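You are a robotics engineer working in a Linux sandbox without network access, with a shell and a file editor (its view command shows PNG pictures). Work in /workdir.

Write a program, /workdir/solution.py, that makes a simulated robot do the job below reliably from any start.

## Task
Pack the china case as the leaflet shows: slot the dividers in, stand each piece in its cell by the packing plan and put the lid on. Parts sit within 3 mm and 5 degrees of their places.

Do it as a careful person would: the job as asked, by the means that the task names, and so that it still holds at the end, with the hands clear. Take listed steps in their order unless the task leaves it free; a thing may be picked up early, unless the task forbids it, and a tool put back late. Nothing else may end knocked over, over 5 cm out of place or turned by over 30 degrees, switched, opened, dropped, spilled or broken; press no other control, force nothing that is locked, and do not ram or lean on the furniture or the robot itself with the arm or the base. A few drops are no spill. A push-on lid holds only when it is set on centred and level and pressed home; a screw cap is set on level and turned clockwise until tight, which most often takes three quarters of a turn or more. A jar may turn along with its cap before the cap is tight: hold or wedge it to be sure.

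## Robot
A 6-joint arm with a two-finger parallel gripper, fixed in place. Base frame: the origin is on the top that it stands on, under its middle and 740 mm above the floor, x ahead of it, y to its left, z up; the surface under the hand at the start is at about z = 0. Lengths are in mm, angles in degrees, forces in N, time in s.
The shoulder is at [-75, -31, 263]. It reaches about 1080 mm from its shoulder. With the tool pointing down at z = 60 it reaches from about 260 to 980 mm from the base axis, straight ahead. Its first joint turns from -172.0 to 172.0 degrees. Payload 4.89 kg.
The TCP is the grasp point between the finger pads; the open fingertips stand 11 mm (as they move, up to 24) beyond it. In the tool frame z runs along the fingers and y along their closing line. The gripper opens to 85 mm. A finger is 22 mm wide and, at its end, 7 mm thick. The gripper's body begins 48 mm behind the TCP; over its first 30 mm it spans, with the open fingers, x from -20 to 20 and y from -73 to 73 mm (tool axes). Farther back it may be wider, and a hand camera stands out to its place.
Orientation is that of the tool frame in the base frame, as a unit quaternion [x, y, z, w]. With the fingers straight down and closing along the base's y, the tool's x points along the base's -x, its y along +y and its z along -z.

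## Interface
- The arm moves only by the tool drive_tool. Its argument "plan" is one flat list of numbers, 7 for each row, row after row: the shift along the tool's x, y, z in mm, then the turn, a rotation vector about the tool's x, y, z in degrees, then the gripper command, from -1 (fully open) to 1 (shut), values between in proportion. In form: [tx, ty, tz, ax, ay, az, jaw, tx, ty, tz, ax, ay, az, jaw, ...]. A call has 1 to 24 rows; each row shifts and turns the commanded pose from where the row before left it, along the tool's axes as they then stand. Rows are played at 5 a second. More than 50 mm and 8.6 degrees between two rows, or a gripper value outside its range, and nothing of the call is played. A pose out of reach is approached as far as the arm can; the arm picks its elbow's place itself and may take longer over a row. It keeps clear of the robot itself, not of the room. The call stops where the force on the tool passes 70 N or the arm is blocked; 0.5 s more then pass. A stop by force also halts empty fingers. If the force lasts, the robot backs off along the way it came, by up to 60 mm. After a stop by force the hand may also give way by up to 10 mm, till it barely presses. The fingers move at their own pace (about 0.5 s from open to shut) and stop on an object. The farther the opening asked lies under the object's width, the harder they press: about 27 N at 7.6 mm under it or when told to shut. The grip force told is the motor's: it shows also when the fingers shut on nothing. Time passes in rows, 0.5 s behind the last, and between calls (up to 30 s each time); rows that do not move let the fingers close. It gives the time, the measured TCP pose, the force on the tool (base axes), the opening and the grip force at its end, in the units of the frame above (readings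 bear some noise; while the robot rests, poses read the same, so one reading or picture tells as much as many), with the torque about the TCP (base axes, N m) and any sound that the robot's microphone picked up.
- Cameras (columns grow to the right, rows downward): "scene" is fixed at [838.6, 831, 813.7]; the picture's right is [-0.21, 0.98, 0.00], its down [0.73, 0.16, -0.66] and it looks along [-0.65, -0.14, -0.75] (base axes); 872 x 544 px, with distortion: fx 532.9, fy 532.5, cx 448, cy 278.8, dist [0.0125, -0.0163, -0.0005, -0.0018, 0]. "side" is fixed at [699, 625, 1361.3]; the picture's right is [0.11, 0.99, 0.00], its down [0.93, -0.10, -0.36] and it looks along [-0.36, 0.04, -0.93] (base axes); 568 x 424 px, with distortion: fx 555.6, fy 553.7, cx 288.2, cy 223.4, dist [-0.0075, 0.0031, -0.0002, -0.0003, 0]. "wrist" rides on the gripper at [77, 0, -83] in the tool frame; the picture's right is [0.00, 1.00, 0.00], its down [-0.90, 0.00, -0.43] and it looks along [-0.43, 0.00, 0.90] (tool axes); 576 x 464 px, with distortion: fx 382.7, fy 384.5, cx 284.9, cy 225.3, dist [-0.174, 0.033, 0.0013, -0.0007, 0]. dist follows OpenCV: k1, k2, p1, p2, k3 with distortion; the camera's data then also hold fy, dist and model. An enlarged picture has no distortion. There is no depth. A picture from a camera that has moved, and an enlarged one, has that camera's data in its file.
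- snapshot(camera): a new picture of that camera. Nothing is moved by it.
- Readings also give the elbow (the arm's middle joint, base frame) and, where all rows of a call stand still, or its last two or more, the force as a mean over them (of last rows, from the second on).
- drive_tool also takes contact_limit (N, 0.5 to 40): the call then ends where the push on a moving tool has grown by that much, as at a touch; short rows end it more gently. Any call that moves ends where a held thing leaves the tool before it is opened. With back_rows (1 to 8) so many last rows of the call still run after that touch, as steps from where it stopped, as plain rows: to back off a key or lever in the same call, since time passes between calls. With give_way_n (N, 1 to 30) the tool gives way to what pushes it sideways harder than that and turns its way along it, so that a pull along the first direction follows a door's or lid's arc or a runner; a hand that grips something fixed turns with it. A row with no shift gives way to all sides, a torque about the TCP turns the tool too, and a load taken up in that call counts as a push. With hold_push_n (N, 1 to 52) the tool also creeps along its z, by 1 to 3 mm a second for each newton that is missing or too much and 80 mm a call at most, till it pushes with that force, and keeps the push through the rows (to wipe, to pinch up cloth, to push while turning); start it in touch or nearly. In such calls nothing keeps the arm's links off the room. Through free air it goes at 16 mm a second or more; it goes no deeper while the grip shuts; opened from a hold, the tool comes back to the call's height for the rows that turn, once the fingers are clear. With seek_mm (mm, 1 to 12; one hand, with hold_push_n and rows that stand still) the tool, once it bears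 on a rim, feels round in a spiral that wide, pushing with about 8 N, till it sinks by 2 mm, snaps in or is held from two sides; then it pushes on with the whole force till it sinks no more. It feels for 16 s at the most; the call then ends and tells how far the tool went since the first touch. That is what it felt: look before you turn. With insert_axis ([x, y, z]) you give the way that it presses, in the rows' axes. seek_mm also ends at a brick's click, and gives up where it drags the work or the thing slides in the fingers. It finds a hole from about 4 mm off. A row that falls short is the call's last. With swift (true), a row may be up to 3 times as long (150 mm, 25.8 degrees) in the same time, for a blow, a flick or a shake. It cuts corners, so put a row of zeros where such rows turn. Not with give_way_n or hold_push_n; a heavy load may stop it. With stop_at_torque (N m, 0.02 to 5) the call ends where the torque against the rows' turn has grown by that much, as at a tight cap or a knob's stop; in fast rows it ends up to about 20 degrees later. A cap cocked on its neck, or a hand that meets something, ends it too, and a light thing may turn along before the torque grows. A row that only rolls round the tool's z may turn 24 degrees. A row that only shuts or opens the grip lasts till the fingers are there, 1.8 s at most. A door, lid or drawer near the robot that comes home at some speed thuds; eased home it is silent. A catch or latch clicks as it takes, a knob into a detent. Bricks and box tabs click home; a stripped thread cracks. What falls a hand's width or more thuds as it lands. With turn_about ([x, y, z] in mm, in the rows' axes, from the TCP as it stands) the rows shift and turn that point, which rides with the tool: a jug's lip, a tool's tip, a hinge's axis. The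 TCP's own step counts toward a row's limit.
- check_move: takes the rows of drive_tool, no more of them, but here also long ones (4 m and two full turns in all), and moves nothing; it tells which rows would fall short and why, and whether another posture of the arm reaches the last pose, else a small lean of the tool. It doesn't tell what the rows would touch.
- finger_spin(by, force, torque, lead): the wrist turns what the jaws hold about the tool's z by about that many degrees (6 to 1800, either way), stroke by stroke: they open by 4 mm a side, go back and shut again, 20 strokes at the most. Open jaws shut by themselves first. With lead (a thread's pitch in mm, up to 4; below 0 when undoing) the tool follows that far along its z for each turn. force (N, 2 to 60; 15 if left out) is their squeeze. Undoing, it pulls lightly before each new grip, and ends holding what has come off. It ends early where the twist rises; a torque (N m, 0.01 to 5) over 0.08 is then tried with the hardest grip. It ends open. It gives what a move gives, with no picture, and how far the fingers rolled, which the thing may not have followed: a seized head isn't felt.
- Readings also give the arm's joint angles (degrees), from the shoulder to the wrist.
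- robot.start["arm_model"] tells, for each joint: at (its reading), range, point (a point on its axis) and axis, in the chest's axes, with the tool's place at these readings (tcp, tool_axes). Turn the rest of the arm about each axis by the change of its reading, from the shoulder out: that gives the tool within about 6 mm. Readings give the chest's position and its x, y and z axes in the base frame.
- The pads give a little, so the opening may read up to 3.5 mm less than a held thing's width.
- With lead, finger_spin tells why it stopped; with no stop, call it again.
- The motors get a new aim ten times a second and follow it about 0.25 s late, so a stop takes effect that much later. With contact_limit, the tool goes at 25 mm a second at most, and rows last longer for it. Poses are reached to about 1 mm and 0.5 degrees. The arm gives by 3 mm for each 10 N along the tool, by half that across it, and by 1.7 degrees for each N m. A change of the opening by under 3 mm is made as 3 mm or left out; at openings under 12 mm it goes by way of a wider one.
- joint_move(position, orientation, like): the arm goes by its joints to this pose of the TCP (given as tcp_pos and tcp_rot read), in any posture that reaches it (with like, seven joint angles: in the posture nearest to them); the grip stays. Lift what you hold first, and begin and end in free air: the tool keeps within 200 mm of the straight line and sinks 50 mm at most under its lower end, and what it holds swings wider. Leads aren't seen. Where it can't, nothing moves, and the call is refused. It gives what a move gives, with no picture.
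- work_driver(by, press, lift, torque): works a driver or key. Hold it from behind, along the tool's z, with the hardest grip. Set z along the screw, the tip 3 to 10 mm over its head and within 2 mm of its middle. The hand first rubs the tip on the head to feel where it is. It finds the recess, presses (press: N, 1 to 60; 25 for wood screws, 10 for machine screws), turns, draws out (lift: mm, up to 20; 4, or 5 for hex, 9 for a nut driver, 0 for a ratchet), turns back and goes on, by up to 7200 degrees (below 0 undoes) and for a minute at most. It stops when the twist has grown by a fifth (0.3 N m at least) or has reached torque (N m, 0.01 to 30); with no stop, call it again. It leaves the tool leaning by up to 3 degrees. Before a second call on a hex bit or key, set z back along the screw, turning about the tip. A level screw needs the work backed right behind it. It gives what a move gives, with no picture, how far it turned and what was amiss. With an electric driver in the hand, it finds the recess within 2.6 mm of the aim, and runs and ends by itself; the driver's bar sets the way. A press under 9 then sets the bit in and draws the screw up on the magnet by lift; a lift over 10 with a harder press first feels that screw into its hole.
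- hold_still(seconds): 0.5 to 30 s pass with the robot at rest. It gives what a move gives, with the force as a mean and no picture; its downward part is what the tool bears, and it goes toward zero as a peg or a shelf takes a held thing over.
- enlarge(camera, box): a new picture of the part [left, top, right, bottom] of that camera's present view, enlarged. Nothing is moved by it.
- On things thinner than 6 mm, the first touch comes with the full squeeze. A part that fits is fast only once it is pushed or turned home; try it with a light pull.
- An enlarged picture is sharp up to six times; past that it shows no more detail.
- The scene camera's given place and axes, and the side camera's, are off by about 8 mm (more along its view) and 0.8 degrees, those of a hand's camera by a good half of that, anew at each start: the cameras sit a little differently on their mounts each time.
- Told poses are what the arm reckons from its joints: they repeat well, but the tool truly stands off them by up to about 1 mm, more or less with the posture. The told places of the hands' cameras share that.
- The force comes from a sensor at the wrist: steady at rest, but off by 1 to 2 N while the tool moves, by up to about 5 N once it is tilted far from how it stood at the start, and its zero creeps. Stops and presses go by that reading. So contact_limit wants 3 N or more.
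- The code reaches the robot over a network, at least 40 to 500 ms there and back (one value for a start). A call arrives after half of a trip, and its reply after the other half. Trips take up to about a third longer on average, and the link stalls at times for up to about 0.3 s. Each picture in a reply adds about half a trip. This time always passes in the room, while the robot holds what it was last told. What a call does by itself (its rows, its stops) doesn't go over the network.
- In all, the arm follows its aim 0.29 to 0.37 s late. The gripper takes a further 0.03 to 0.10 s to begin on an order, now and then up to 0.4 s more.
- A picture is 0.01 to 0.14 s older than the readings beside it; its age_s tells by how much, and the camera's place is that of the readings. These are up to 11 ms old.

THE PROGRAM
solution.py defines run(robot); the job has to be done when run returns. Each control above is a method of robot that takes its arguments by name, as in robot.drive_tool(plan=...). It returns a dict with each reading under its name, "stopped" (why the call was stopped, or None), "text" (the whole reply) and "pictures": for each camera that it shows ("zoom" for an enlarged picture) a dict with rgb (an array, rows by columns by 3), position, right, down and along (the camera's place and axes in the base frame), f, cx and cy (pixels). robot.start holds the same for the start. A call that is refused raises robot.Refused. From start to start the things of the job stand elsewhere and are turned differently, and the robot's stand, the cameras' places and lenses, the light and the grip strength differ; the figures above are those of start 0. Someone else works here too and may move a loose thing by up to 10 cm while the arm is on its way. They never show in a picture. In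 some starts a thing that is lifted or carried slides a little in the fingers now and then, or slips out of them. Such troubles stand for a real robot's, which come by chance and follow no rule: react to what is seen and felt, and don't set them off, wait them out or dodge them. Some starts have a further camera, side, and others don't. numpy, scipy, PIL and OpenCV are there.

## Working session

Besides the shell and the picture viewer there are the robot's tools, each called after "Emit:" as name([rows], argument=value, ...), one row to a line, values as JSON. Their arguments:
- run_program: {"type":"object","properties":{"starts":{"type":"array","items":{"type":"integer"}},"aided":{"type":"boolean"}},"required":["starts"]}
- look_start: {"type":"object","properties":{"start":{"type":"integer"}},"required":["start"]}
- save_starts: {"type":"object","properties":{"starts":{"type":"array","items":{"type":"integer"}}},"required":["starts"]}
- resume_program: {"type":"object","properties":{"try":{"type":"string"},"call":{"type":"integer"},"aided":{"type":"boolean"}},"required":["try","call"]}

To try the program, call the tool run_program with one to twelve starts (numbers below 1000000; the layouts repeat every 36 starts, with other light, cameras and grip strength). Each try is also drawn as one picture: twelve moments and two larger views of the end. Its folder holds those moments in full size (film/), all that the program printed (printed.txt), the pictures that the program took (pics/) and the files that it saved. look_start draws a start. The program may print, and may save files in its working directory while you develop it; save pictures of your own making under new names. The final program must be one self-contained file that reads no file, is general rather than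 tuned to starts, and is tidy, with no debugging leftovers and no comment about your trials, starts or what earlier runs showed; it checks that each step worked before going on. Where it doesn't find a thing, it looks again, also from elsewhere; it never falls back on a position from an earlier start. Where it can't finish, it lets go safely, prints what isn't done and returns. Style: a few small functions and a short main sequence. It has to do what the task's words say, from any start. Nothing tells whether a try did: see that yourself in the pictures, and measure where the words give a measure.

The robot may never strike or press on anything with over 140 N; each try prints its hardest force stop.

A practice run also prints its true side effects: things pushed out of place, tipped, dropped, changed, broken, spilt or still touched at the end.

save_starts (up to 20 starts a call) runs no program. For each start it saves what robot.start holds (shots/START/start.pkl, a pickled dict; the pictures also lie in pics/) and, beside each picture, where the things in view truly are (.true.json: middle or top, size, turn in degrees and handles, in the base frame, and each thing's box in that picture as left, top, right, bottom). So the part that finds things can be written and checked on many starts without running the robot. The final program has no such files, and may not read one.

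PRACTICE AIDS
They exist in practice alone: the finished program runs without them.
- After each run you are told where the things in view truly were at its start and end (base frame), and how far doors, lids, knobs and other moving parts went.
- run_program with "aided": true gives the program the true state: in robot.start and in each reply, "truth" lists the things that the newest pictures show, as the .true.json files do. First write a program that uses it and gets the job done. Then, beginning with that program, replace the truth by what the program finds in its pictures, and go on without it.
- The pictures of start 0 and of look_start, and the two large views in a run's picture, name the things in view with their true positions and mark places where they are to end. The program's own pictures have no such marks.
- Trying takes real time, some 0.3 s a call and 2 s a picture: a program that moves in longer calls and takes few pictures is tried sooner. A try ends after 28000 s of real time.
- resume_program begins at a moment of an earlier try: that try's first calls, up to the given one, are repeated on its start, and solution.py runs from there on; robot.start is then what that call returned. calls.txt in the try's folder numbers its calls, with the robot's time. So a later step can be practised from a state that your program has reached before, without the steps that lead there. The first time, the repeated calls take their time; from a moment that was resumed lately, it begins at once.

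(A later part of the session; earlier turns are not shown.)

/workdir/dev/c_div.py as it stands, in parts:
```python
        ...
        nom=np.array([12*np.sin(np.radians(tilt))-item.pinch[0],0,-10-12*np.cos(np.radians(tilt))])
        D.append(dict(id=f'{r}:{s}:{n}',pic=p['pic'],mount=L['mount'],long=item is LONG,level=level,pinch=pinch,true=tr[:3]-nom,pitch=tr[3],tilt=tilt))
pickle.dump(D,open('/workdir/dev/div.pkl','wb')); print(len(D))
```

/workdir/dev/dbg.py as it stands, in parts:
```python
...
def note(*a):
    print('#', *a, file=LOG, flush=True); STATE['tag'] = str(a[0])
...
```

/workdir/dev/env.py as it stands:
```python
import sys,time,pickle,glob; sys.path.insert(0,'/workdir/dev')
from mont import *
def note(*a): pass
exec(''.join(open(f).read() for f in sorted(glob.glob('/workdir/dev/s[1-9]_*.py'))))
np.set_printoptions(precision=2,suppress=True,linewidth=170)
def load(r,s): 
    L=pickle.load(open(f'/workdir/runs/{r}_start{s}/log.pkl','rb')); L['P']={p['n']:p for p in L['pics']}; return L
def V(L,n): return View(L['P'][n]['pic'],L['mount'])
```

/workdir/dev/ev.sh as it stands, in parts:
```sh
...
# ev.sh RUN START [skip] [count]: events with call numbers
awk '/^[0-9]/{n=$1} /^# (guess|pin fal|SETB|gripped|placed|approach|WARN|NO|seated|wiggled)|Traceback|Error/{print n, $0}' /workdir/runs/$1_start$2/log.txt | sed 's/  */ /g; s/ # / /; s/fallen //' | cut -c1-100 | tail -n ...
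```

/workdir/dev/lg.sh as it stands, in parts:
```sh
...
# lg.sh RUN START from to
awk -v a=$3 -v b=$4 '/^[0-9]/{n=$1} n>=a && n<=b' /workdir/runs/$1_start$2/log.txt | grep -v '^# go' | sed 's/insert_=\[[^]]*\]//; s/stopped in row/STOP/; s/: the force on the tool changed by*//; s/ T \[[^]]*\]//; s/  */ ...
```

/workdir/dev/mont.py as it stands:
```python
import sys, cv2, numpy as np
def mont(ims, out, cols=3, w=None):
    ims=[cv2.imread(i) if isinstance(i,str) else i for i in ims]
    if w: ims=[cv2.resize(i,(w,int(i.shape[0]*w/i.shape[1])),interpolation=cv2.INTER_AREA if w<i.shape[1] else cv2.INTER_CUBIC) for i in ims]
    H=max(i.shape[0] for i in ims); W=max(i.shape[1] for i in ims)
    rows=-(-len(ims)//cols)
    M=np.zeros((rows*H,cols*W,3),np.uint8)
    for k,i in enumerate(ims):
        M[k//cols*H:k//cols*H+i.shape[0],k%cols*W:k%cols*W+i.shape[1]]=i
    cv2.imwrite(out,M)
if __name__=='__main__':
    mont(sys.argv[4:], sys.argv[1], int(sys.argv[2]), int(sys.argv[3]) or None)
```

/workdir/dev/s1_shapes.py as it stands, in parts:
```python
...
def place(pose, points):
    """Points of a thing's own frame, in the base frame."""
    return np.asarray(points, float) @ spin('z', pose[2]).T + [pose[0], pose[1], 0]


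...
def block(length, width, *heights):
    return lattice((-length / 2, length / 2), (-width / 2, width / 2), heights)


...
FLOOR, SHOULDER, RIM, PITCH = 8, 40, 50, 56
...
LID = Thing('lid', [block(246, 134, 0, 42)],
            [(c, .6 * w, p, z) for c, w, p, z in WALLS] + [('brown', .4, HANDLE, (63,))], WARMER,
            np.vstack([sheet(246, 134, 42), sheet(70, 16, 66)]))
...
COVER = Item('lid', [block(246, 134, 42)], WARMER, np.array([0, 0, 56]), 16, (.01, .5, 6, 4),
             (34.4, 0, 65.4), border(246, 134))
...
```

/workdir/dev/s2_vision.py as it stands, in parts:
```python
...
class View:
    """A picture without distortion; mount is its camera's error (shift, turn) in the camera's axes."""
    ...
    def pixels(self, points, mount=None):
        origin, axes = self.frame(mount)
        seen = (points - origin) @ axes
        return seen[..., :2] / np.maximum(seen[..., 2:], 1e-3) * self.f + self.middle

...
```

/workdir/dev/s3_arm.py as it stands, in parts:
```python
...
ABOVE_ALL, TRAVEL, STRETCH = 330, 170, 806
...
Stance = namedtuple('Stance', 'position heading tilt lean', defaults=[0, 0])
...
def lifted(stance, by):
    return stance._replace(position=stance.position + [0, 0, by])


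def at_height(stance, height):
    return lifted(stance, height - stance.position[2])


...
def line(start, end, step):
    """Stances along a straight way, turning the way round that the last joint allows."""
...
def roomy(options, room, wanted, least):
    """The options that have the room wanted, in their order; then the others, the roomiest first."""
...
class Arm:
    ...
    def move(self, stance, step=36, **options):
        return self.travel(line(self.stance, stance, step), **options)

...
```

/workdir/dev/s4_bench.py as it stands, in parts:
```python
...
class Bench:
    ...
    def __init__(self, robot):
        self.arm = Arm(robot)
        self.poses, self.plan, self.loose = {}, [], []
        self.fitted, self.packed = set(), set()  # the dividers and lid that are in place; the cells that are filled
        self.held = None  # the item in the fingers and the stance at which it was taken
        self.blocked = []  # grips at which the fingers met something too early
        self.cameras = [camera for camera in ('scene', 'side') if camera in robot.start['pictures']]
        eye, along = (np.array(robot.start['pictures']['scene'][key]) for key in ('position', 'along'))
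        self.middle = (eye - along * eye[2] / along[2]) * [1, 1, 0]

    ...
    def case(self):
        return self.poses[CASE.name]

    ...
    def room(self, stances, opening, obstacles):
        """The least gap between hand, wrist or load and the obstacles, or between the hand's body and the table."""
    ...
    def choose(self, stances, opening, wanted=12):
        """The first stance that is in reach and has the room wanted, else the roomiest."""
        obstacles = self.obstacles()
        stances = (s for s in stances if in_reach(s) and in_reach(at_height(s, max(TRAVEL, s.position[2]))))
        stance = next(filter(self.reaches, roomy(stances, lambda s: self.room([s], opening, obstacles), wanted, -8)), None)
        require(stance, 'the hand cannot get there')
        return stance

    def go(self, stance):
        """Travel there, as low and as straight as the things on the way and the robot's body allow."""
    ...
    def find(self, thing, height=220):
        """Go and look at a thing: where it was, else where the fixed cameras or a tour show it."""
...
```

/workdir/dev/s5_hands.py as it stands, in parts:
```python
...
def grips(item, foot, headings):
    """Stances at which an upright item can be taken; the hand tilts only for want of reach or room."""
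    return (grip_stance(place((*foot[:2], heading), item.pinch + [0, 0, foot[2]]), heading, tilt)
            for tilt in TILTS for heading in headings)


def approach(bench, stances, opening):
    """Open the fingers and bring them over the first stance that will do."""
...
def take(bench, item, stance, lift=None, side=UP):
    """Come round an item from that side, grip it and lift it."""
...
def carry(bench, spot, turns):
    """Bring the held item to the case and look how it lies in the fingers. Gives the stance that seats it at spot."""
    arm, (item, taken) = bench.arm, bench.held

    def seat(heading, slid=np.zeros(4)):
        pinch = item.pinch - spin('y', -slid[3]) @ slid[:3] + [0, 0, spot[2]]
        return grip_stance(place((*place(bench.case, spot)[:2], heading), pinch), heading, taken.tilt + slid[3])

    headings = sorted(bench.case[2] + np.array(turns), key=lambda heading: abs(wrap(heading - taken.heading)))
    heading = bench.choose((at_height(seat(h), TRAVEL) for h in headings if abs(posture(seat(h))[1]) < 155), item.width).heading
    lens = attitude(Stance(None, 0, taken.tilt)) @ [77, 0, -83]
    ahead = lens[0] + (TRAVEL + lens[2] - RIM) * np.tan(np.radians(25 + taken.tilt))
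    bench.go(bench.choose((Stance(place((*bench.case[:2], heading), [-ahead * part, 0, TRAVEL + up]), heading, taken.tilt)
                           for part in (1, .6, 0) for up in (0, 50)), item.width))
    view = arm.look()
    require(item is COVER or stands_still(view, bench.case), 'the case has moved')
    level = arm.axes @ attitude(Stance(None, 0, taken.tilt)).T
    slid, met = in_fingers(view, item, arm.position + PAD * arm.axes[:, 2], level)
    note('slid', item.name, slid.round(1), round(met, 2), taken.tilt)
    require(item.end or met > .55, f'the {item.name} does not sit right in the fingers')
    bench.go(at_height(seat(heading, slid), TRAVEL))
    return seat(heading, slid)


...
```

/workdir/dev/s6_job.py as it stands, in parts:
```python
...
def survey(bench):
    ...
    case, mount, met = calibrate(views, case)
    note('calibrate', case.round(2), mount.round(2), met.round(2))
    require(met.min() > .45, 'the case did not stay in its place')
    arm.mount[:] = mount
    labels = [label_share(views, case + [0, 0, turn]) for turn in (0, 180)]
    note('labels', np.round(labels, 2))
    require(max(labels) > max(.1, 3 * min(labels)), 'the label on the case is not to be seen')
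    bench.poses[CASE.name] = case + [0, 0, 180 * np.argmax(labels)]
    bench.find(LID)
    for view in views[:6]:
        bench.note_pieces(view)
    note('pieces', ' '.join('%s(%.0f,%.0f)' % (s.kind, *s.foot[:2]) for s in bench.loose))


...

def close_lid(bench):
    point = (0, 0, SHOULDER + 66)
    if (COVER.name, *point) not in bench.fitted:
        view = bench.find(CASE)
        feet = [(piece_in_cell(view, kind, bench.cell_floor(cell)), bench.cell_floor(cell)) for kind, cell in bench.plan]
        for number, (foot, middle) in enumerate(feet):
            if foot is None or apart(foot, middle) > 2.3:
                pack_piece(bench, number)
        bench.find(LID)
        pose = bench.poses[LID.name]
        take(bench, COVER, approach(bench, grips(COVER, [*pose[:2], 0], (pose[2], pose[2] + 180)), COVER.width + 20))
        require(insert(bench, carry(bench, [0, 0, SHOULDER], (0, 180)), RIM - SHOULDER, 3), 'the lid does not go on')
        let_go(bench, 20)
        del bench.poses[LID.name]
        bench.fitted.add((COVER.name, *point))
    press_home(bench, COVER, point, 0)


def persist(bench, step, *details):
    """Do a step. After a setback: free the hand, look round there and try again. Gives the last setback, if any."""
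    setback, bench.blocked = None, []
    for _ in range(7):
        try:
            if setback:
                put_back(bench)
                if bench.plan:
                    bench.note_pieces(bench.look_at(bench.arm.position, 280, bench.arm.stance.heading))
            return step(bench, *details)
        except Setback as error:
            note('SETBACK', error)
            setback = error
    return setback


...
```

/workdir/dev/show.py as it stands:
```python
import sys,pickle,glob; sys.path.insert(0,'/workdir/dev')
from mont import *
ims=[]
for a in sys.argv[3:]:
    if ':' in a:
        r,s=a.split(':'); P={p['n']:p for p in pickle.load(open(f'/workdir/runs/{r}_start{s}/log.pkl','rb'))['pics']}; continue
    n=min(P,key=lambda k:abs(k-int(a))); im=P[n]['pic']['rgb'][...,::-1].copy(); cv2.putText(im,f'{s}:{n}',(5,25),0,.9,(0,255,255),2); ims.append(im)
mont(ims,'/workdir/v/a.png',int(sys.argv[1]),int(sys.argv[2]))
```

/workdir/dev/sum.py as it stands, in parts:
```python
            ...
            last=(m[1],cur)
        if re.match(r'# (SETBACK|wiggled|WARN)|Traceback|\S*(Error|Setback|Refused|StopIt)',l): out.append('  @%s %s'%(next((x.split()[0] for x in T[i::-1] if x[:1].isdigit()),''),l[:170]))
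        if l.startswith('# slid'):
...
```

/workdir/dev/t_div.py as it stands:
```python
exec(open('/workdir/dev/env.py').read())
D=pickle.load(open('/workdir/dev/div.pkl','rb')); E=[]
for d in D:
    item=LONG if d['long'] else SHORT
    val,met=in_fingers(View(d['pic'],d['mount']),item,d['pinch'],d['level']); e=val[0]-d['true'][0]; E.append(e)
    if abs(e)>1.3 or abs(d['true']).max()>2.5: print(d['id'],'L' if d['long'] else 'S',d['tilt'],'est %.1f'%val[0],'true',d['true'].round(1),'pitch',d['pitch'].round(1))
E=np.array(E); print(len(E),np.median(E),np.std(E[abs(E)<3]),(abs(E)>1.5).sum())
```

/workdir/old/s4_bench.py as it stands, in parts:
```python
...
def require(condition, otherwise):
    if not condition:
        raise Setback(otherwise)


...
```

```bash
cd /workdir; for s in 9 11; do n=$(grep -n "gripped lid" runs/023_start$s/log.txt | tail -1 | cut -d: -f1); sed -n "$((n-8)),$((n+22))p" runs/023_start$s/log.txt | sed 's/insert_=\[[^]]*\]//; s/stopped in row/STOP/; s/: the force on the tool changed by*//; s/  */ /g' | cut -c1-190; echo; done
```

```text
# pin lid [2. 2. 2.] [292. -28.2 141.7]
# approach [295. -31. 67.] [322. -20. 0.]
618 t742 r1 [292.1 -29.1 219.8] h-128.2 F [-0.1, -1.2, 0.5] T [0.17, 0.01, -0.02] o 36.3 
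620 t746 r15 [295.3 -31.3 170.4] h-38.4 F [0.8, 0.0, 0.1] T [0.0, 0.13, 0.07] o 36.3 
621 t747 r2 [294.6 -30.5 117. ] h-38.3 F [0.0, 0.1, 0.3] T [-0.02, -0.02, 0.03] o 36.3 
622 t748 r1 [295.8 -31.1 113. ] h-38.4 F [0.2, 0.2, 0.3] T [-0.03, 0.01, 0.07] o 36.3 
623 t751 r10 contact=4 [295.3 -30.6 67.2] h-38.4 F [0.9, -0.2, 0.2] T [0.02, 0.11, 0.05] o 36.3 
624 t752 r1 [295.1 -30.5 68.2] h-38.4 F [1.1, -0.6, 3.2] T [0.08, 0.19, -0.09] o 15.8 | china case lid [ -4. 0. -35.2] yaw 0 tilt 0
# gripped lid
625 t754 r6 [295.3 -30.3 168.4] h-38.7 F [3.6, 0.3, -5.5] T [-0.02, -0.47, -0.13] o 15.8 | china case lid [ -1. 0.8 -36.4] yaw -0 tilt 10
629 t755 r2 [295.6 -30.8 220.8] h-38.3 F [-0.3, 0.0, -1.7] T [0.0, -0.03, 0.01] o 15.8 | china case lid [ -1. 0.3 -36.8] yaw -1 tilt 13
630 t758 r10 [ 588.8 -197.5 220.1] h18.3 F [0.4, -0.4, -0.7] T [0.08, 0.02, -0.03] o 15.8 | china case lid [ 0.3 0.4 -36.1] yaw -0 tilt 13
631 t759 r2 [ 588.4 -198. 170.3] h18.8 F [1.1, -0.5, -0.7] T [0.1, 0.1, -0.04] o 15.8 | china case lid [ -0.1 1.1 -36.3] yaw -1 tilt 13
632 pic wrist | china case lid [ -0.1 1.1 -36.3] yaw -1 tilt 13
# slid lid [ -2.4 -0. -2.3 -13.8] 0.42 -20
# WARN tight [4.]
634 t761 r2 [ 576.1 -202.9 170.3] h18.7 F [0.7, 0.3, -0.8] T [0.04, 0.0, 0.01] o 15.8 | china case lid [ -9.3 0.9 -35.3] yaw -1 tilt 1
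635 t763 r9 contact=4 [ 573.9 -203.1 129.5] h18.2 F [0.5, 0.6, -0.7] T [-0.01, -0.02, 0.06] o 15.8 | china case lid [ -9. 1. -35.5] yaw -0 tilt 1
636 t765 r2 [ 575. -202.4 129.7] h18.7 F [0.2, 0.2, -0.9] T [0.03, -0.03, 0.04] o 15.8 | china case lid [ -8.4 0.1 -35.7] yaw -1 tilt 1
637 t766 r2 [ 574.7 -202.7 129.7] h18.4 F [0.6, 0.1, -0.2] T [0.06, -0.04, 0.0] o 15.8 | china case lid [ -9. 0.6 -35.7] yaw -0 tilt 1
638 t769 r13 contact=3 [ 575. -202.7 108.7] h18.4 F [2.5, 1.5, -1.3] T [-0.05, -0.06, 0.1] o 15.8 STOP 13 | china case lid [ -8.3 0.3 -35.7] yaw -0 tilt 0
# seated 1.0
639 t770 r1 [ 574.7 -202.9 108.9] h18.4 F [0.9, 0.8, 0.8] T [-0.01, 0.07, 0.06] o 36.3 
640 t772 r4 [ 574.5 -202.9 170.2] h18.4 F [0.6, 0.0, 0.8] T [0.08, 0.02, 0.0] o 36.3 
641 t773 r1 [ 574.5 -202.9 170.1] h18.4 F [0.5, 0.2, 0.5] T [0.03, 0.04, 0.02] o 0.0 
644 t776 r5 [ 565.7 -205.9 174.7] h18.5 F [-0.2, -0.6, 0.3] T [0.08, 0.0, -0.02] o 0.0 
645 t778 r8 contact=8 [ 565.8 -205. 136. ] h18.5 F [0.2, -0.5, 1.1] T [0.08, 0.05, -0.01] o 0.0 | china case lid [ 1.1 -0.4 -63. ] yaw -1 tilt 0
646 t781 r11 contact=10 [ 566.1 -206.3 129.9] h18.5 F [-0.2, -0.9, 0.4] T [0.11, -0.01, -0.02] o 0.0 STOP 11 | china case lid [ 1.3 0.9 -56.9] yaw 0 tilt 0
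647 t782 r3 [ 565.2 -205.7 169.8] h18.5 F [0.1, -1.3, 0.5] T [0.19, 0.04, -0.03] o 0.0 
# pressed -0.1
648 t784 r1 [ 565.2 -205.7 169.8] h18.5 F [0.2, -1.1, 0.4] T [0.16, 0.05, -0.03] o 13.9 

# pin lid [1.94 1.94 1.94] [279.7 -21.9 144.5]
# approach [283. -24. 67.] [325. -20. 0.]
494 t576 r1 [279.6 -21.7 220. ] h-125.2 F [-0.2, 1.0, -0.3] T [-0.16, -0.02, -0.01] o 36.1 
496 t580 r15 [283.2 -24.8 170.7] h-35.5 F [-0.3, -0.3, -0.4] T [0.07, -0.05, -0.06] o 36.1 
497 t581 r2 [282.6 -24. 117.2] h-35.6 F [0.3, -0.9, -0.1] T [0.14, 0.02, -0.04] o 36.1 
498 t582 r1 [282.6 -24.1 111.9] h-35.6 F [-0.2, 0.1, -0.7] T [0.02, -0.04, -0.02] o 36.1 
499 t585 r9 contact=4 [283.4 -24.2 68.1] h-35.6 F [0.4, -0.1, -0.9] T [0.07, 0.05, -0.01] o 36.1 
500 t586 r1 [283.4 -24.2 68.1] h-35.6 F [-0.4, 0.4, 4.4] T [-0.01, -0.08, -0.02] o 16.0 | china case lid [ -5.4 0. -35.1] yaw -0 tilt 0
# gripped lid
501 t588 r6 [283.2 -24.1 169.8] h-35.6 F [0.4, -0.1, -2.6] T [0.07, 0.03, -0.03] o 16.0 | china case lid [ -0.2 -0. -36.8] yaw -0 tilt 19
505 t590 r2 [283.1 -24.5 219.5] h-35.6 F [1.8, -0.6, -3.1] T [0.08, -0.21, -0.08] o 16.0 | china case lid [ 4.6 0.2 -35.5] yaw -0 tilt 31
506 t593 r11 [570.9 -77.9 218.8] h46.6 F [-0.6, 0.1, -2.7] T [-0.04, -0.06, 0.03] o 16.0 | china case lid [ 3.6 0.5 -35.8] yaw -1 tilt 30
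507 t594 r2 [572.5 -77.5 172.1] h46.1 F [4.3, 5.1, 4.3] T [0.13, 0.16, -0.22] o 16.0 | china case lid [ -0.7 0. -37.1] yaw -1 tilt 11
508 pic wrist | china case lid [ -0.7 0. -37.1] yaw -1 tilt 11
# slid lid [ -0.8 0. -3.7 -10.8] 0.54 -20
510 t596 r2 [557.8 -92.8 167.8] h47.0 F [0.0, 0.0, -2.8] T [0.0, 0.02, 0.04] o 16.0 | china case lid [ -7.1 -0. -36.8] yaw -0 tilt 1
511 t598 r8 contact=4 [558.5 -91.2 131.7] h46.5 F [0.1, -0.4, -1.9] T [0.09, -0.02, 0.02] o 16.0 | china case lid [ -8. 0. -36.7] yaw -1 tilt 0
512 t599 r2 [559.3 -91.2 131.2] h46.2 F [0.2, -0.4, -2.3] T [0.07, 0.0, 0.02] o 16.0 | china case lid [ -8.5 0.5 -36.2] yaw -0 tilt 0
513 t601 r2 [559.2 -90.3 132.7] h46.5 F [0.3, 0.1, -2.6] T [0.02, 0.02, 0.0] o 16.0 | china case lid [ -8.4 0.6 -36.7] yaw -0 tilt 1
514 t604 r13 contact=3 [558.8 -91.3 110.1] h46.5 F [0.9, 0.7, -3.2] T [-0.02, 0.0, -0.02] o 16.0 STOP 13 | china case lid [ -8.1 0.3 -36.1] yaw -1 tilt 0
# seated 0.4
515 t605 r1 [558.7 -91.3 110.1] h46.4 F [0.3, 0.1, -1.2] T [-0.04, 0.05, 0.03] o 36.4 
516 t607 r3 [558.4 -91.2 170.3] h46.5 F [-0.1, -0.5, -0.9] T [0.05, 0.0, -0.01] o 36.4 
517 t608 r1 [558.4 -91.2 170.1] h46.5 F [-0.1, -0.6, -0.9] T [0.06, 0.01, -0.01] o 0.0 
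520 t614 r24 [554.8 -95.7 174.4] h-102.7 F [-0.3, 0.5, 0.2] T [-0.1, -0.04, -0.02] o 0.0 
521 t616 r5 [553.9 -96.6 175.2] h-133.5 F [-0.2, 0.1, -0.2] T [-0.03, 0.0, -0.01] o 0.0 
522 t618 r8 contact=8 [553.9 -96.7 136.2] h-133.3 F [-1.1, 0.7, 0.0] T [-0.12, -0.15, 0.0] o 0.0 | china case lid [ 0.8 -0.4 -63.2] yaw -1 tilt 0
523 t621 r11 contact=10 [553.9 -96.7 129.1] h-133.3 F [-2.9, 1.2, 8.2] T [-0.04, -0.05, -0.01] o 0.0 | china case lid [ 0.8 -0.4 -56.1] yaw -1 tilt 0
524 t622 r3 [553.9 -96.7 167.1] h-133.8 F [-0.9, 0.9, -0.5] T [-0.16, -0.09, -0.02] o 0.0 
# pressed -0.9
525 t624 r1 [553.9 -96.8 167.3] h-133.9 F [-0.8, 0.8, -0.7] T [-0.15, -0.12, -0.02] o 14.0 
```

```bash
cd /workdir; ls runs/023_start11/ runs/023_start11/film | head -30; python3 - <<'EOF'
exec(open('/workdir/dev/env.py').read())
L=load('023',11)
print([(p['n'],p['camera']) for p in L['pics'] if p['n']<10 or 485<p['n']<500])
EOF
python3 dev/show.py 3 560 023:11 2 3 493
```

```text
runs/023_start11/:
calls.txt
film
film.png
log.pkl
log.txt
pics
printed.txt
solution.py

runs/023_start11/film:
00_0s.png
01_24s.png
02_62s.png
03_85s.png
04_115s.png
05_146s.png
06_209s.png
07_263s.png
08_325s.png
09_404s.png
10_554s.png
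11_628s.png
[(2, 'scene'), (3, 'side'), (8, 'wrist'), (487, 'wrist'), (492, 'wrist')]
```

View /workdir/v/a.png

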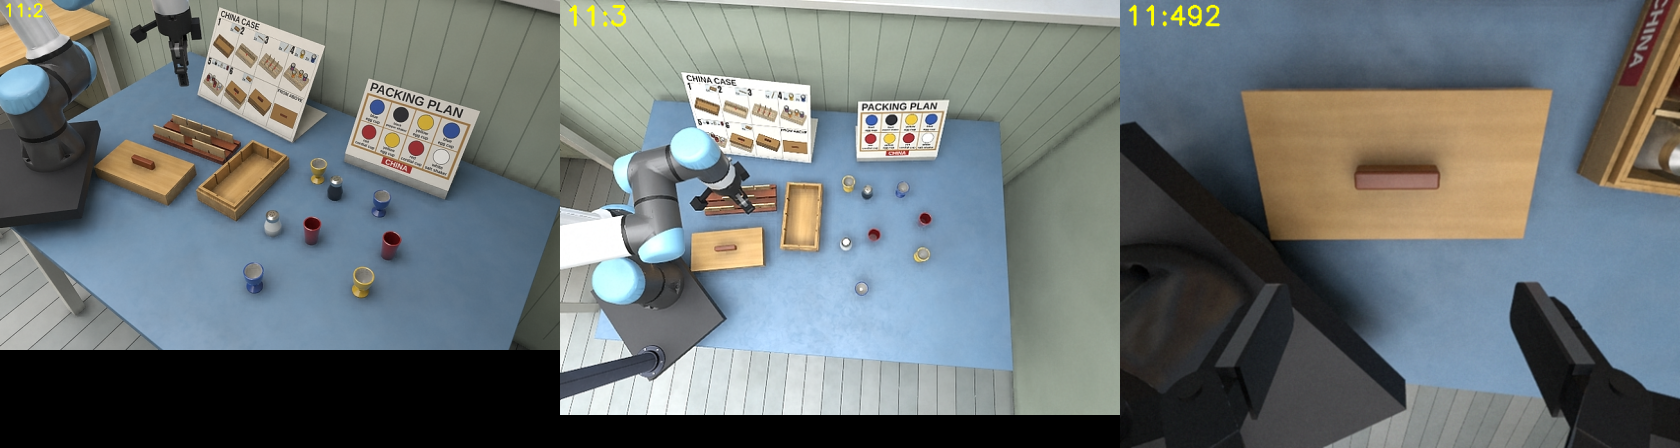

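```bash
cd /workdir; python3 - <<'EOF'
exec(open('/workdir/dev/env.py').read())
ims=[]
for s,n in ((11,492),(9,617),(11,2)):
    L=load('023',s); n=min(L['P'],key=lambda k:abs(k-n)); v=V(L,n) if n>5 else View(L['P'][n]['pic'],np.zeros(6)); im=L['P'][n]['pic']['rgb'][...,::-1].copy()
    if n<5: im=cv2.resize(im,None,fx=2,fy=2)
    for z,c in ((100,(0,255,255)),(80,(0,0,255))):
        P=(v.pixels(np.array([(150,-215,z),(150,130,z),(-120,130,z)],float))*(2 if n<5 else 1)).clip(-9999,9999).astype(np.int32); cv2.polylines(im,[P[:2] if n>5 else P],False,c,1)
    ims.append(im if n>5 else im[130:590,:576])
mont(ims,'/workdir/v/a.png',3,576)
import json
R=[]
for d in sorted(glob.glob('/workdir/shots/*')):
    try: T=json.load(open(glob.glob(d+'/pics/*scene.true.json')[0]))
    except Exception as e: continue
    T=T if isinstance(T,list) else T.get('things') or T
    for t in T:
        if not isinstance(t,dict): print(T.keys()); break
        c=t.get('centre') or t.get('middle')
        if c is None: continue
        sz=t['size']; P=place((c[0],c[1],t.get('yaw',0)),block(sz[0],sz[1],0))
        if P[:,0].min()<185 and P[P[:,0].argmin(),1]<160: R.append((d.split('/')[-1],t['name'][:14],P[P[:,0].argmin(),:2].round()))
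print(R)
EOF
```

```text
[('1', 'china case lid', array([147.,  16.])), ('109', 'china case lid', array([147.,  16.])), ('11', 'china case lid', array([141.,  -3.])), ('112', 'egg cup', array([ 174., -511.])), ('112', 'cordial cup', array([ 154., -584.])), ('112', 'cordial cup', array([  60., -455.])), ('124', 'egg cup', array([ 159., -284.])), ('124', 'pepper shaker', array([ 110., -385.])), ('15', 'china case lid', array([170., -35.])), ('16', 'egg cup', array([ 159., -284.])), ('16', 'pepper shaker', array([ 110., -385.])), ('16', 'packing plan', array([ 125., -653.])), ('17', 'china case lid', array([179., -17.])), ('18', 'china case lid', array([ 169., -165.])), ('19', 'china case lid', array([175.,  42.])), ('2', 'china case lid', array([ 126., -147.])), ('20', 'china case lid', array([170.,  23.])), ('21', 'china case lid', array([ 124., -101.])), ('37', 'china case lid', array([147.,  16.])), ('38', 'china case lid', array([ 126., -147.])), ('4', 'egg cup', array([ 174., -511.])), ('4', 'cordial cup', array([ 153., -584.])), ('4', 'cordial cup', array([  60., -455.])), ('40', 'egg cup', array([ 174., -511.])), ('40', 'cordial cup', array([ 153., -584.])), ('40', 'cordial cup', array([  60., -455.])), ('41', 'china case lid', array([ 175., -121.])), ('45', 'china case lid', array([155.,  -4.])), ('47', 'china case lid', array([141.,  -3.])), ('5', 'china case lid', array([ 175., -121.])), ('51', 'china case lid', array([170., -35.])), ('52', 'egg cup', array([ 159., -284.])), ('52', 'pepper shaker', array([ 110., -385.])), ('53', 'china case lid', array([179., -17.])), ('54', 'china case lid', array([ 169., -165.])), ('55', 'china case lid', array([175.,  42.])), ('56', 'china case lid', array([170.,  23.])), ('57', 'china case lid', array([ 124., -101.])), ('73',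 'china case lid', array([147.,  16.])), ('76', 'egg cup', array([ 174., -511.])), ('76', 'cordial cup', array([ 154., -584.])), ('76', 'cordial cup', array([  60., -455.])), ('88', 'egg cup', array([ 159., -284.])), ('88', 'pepper shaker', array([ 110., -385.])), ('88', 'packing plan', array([ 125., -653.])), ('9', 'china case lid', array([155.,  -4.]))]
```

View /workdir/v/a.png

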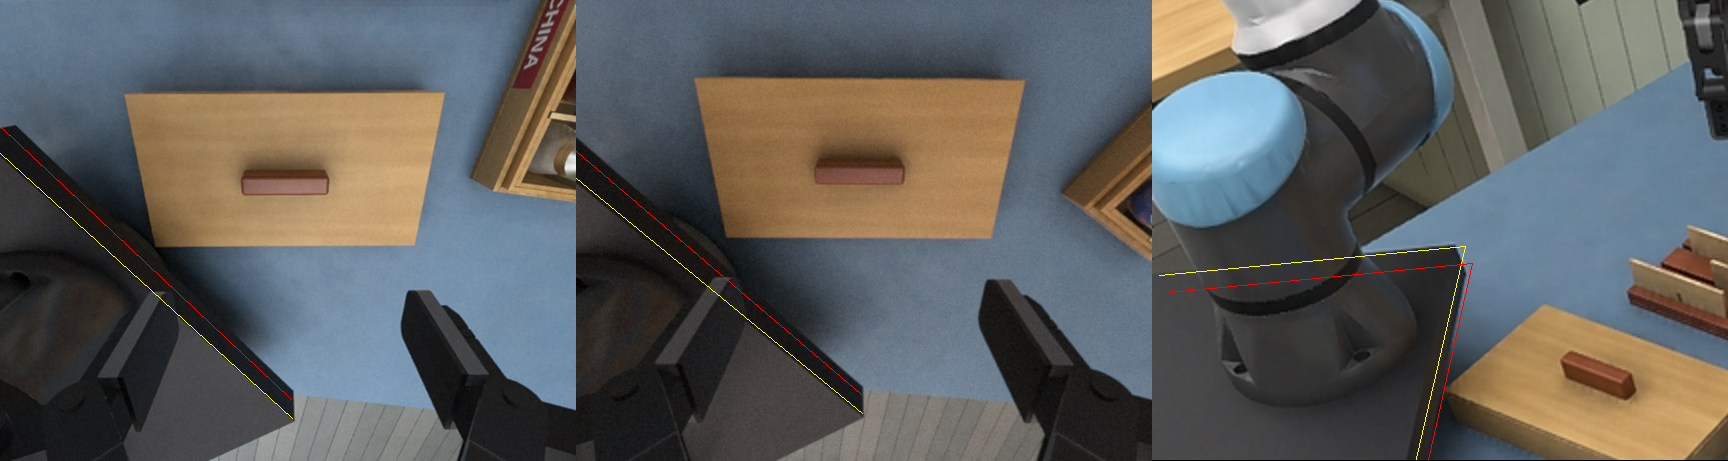

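```bash
cd /workdir; for f in runs/01[1-9]_*/log.txt runs/02*/log.txt; do grep -H -B3 "held thing left" $f | grep -E "held thing|gripped" | sed 's/runs.//; s/.log.txt//; s/ F \[.*o [0-9.]* / /; s/  */ /g' | cut -c1-130; done | head -40
```

```text
012_start0-# gripped long divider
012_start0:99 t147 r6 [-115.5 497.5 131.4] h47.1 stopped in row 5: the held thing left the tool; the commanded pose is now the mea
013_start0-# gripped blue egg cup
013_start0:235 t393 r6 [460.1 898.6 151. ] h-144.5 stopped in row 6: the held thing left the tool; th 
015_start10-# gripped blue egg cup
015_start10:213 t497 r6 [ 906.5 -444.2 159.9] h-179.8 stopped in row 6: the held thing left the tool; th 
015_start11-# gripped long divider
015_start11:43 t73 r24 [482.4 91.7 169.4] h115.9 stopped in row 5: the held thing left the tool; th heard: thud 
015_start9-# gripped short divider
015_start9:103 t190 r7 [480.8 54.1 161.6] h123.6 stopped in row 7: the held thing left the tool; th 
017_start0-# gripped blue egg cup
017_start0:241 t357 r6 [456.9 792.9 167.5] h-73.2 stopped in row 6: the held thing left the tool; th 
021_start0-# gripped pepper shaker
021_start0:612 t735 r8 [374.3 485.6 107.4] h-71.1 stopped in row 5: the held thing left the tool; th | pepper shaker [-16.3 -0. -8
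023_start50-# gripped short divider
023_start50:209 t300 r7 [519. 76.4 152.2] h157.7 stopped in row 7: the held thing left the tool; th 
023_start50-# gripped lid
023_start50:602 t795 r6 [ 306.3 -147.7 140. ] h-61.2 stopped in row 5: the held thing left the tool; th 
023_start58-# gripped lid
023_start58:685 t914 r6 [768.3 462. 138.7] h18.2 stopped in row 5: the held thing left the tool; th 
023_start9-# gripped salt shaker
023_start9:394 t482 r6 [ 823.4 -464.6 155.7] h-76.0 stopped in row 6: the held thing left the tool; th 
```

```bash
cd /workdir; python3 - <<'EOF'
exec(open('/workdir/dev/env.py').read())
ims=[]
for r,s,n0 in (('012',0,99),('015',9,103),('023',50,209),('022',11,0)):
    try: L=load(r,s)
    except Exception as e: print(r,s,e); continue
    ns=[p['n'] for p in L['pics'] if p['n']>n0 and p['camera']=='wrist']
    pick=ns[:3] if n0 else ns[-3:]
    for n in pick:
        im=L['P'][n]['pic']['rgb'][...,::-1].copy(); cv2.putText(im,f'{r}:{s}:{n}',(5,25),0,.9,(0,255,255),2); ims.append(im)
mont(ims,'/workdir/v/a.png',6,300)
EOF
```

```text
(no output)
```

View /workdir/v/a.png

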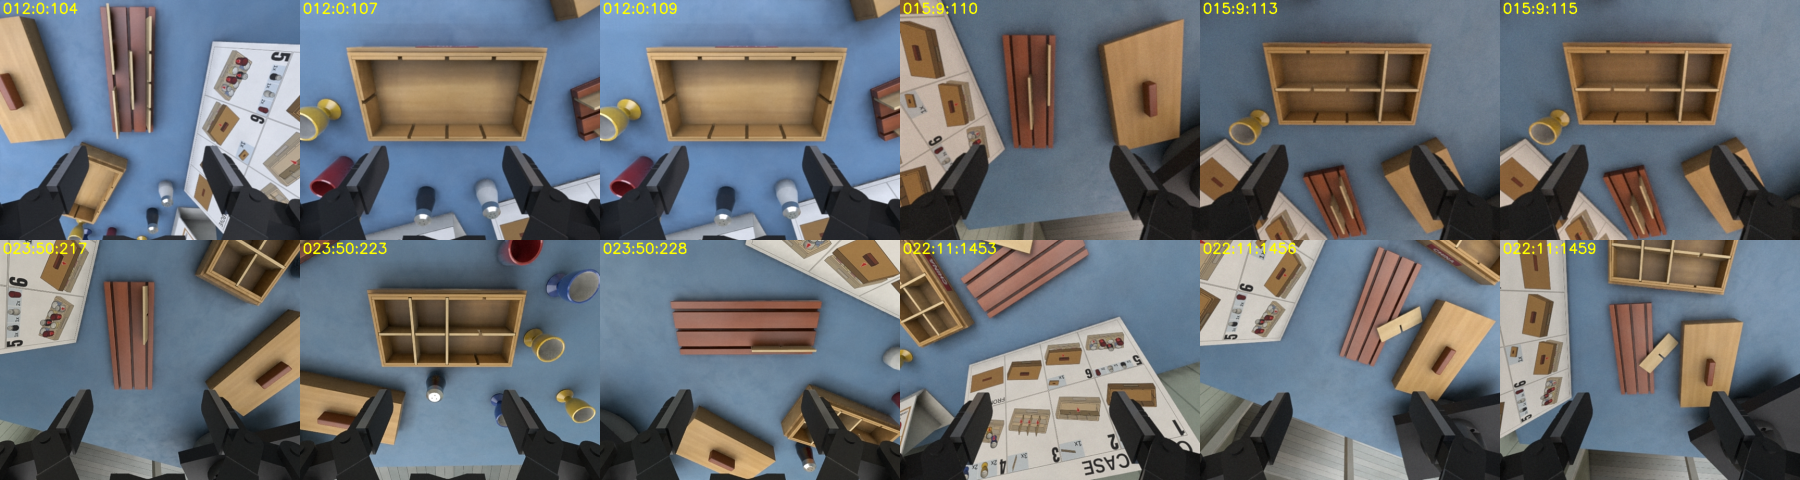

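```bash
cd /workdir; python3 - <<'EOF'
def sub(p,a,b):
    s=open(p).read(); assert s.count(a)==1,(p,a,s.count(a)); open(p,'w').write(s.replace(a,b))
sub('dev/s6_job.py','''        bench.find(LID)
        pose = bench.poses[LID.name]
        take(bench, COVER, approach(bench, grips(COVER, [*pose[:2], 0], (pose[2], pose[2] + 180)), COVER.width + 20))
''','''        take_lid(bench)
''')
sub('dev/s6_job.py','''def close_lid(bench):
''','''def take_lid(bench):
    """Lift the lid. If it lies under the edge of the robot's stand, it is drawn out from there first."""
    bench.find(LID)
    arm, pose = bench.arm, bench.poses[LID.name]
    stance = approach(bench, grips(COVER, [*pose[:2], 0], (pose[2], pose[2] + 180)), COVER.width + 20)
    take(bench, COVER, stance, lift=20)
    obstacles = bench.obstacles()
    aside = (stance._replace(position=stance.position + place((0, 0, bearing), [by, 0, 0]))
             for by in range(0, 90, 10) for bearing in range(0, 360, 30))
    clear = roomy(aside, lambda s: bench.room(line(s, at_height(s, TRAVEL), 8), COVER.width, obstacles), 16, -np.inf)
    stance = next(filter(bench.reaches, clear), stance)
    note('drawn', (stance.position - bench.held[1].position).round())
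    bench.held = COVER, stance
    require(arm.move(lifted(stance, 20), step=10) and arm.move(at_height(stance, TRAVEL), step=20), 'the lid slipped out of the fingers')


def close_lid(bench):
''')
sub('dev/s5_hands.py','''    bench.go(bench.choose((Stance(place((*bench.case[:2], heading), [-ahead * part, 0, TRAVEL + up]), heading, taken.tilt)
''','''    aside = PITCH / 2 * (-1) ** bench.setbacks  # no slot is in line with the item, and a new try has a new background
    bench.go(bench.choose((Stance(place((*bench.case[:2], heading), [-ahead * part, aside, TRAVEL + up]), heading, taken.tilt)
''')
sub('dev/s4_bench.py','''        self.blocked = []  # grips at which the fingers met something too early
''','''        self.setbacks, self.blocked = 0, []  # in the present step; the grips at which the fingers met something too early
''')
sub('dev/s6_job.py','''    for _ in range(7):
''','''    for bench.setbacks in range(7):
''')
sub('dev/sum.py',"(SETBACK|wiggled|WARN)","(SETBACK|wiggled|WARN|drawn .*[1-9])")
EOF
dev/build.sh dbg
```

```text
1348 solution.py
```

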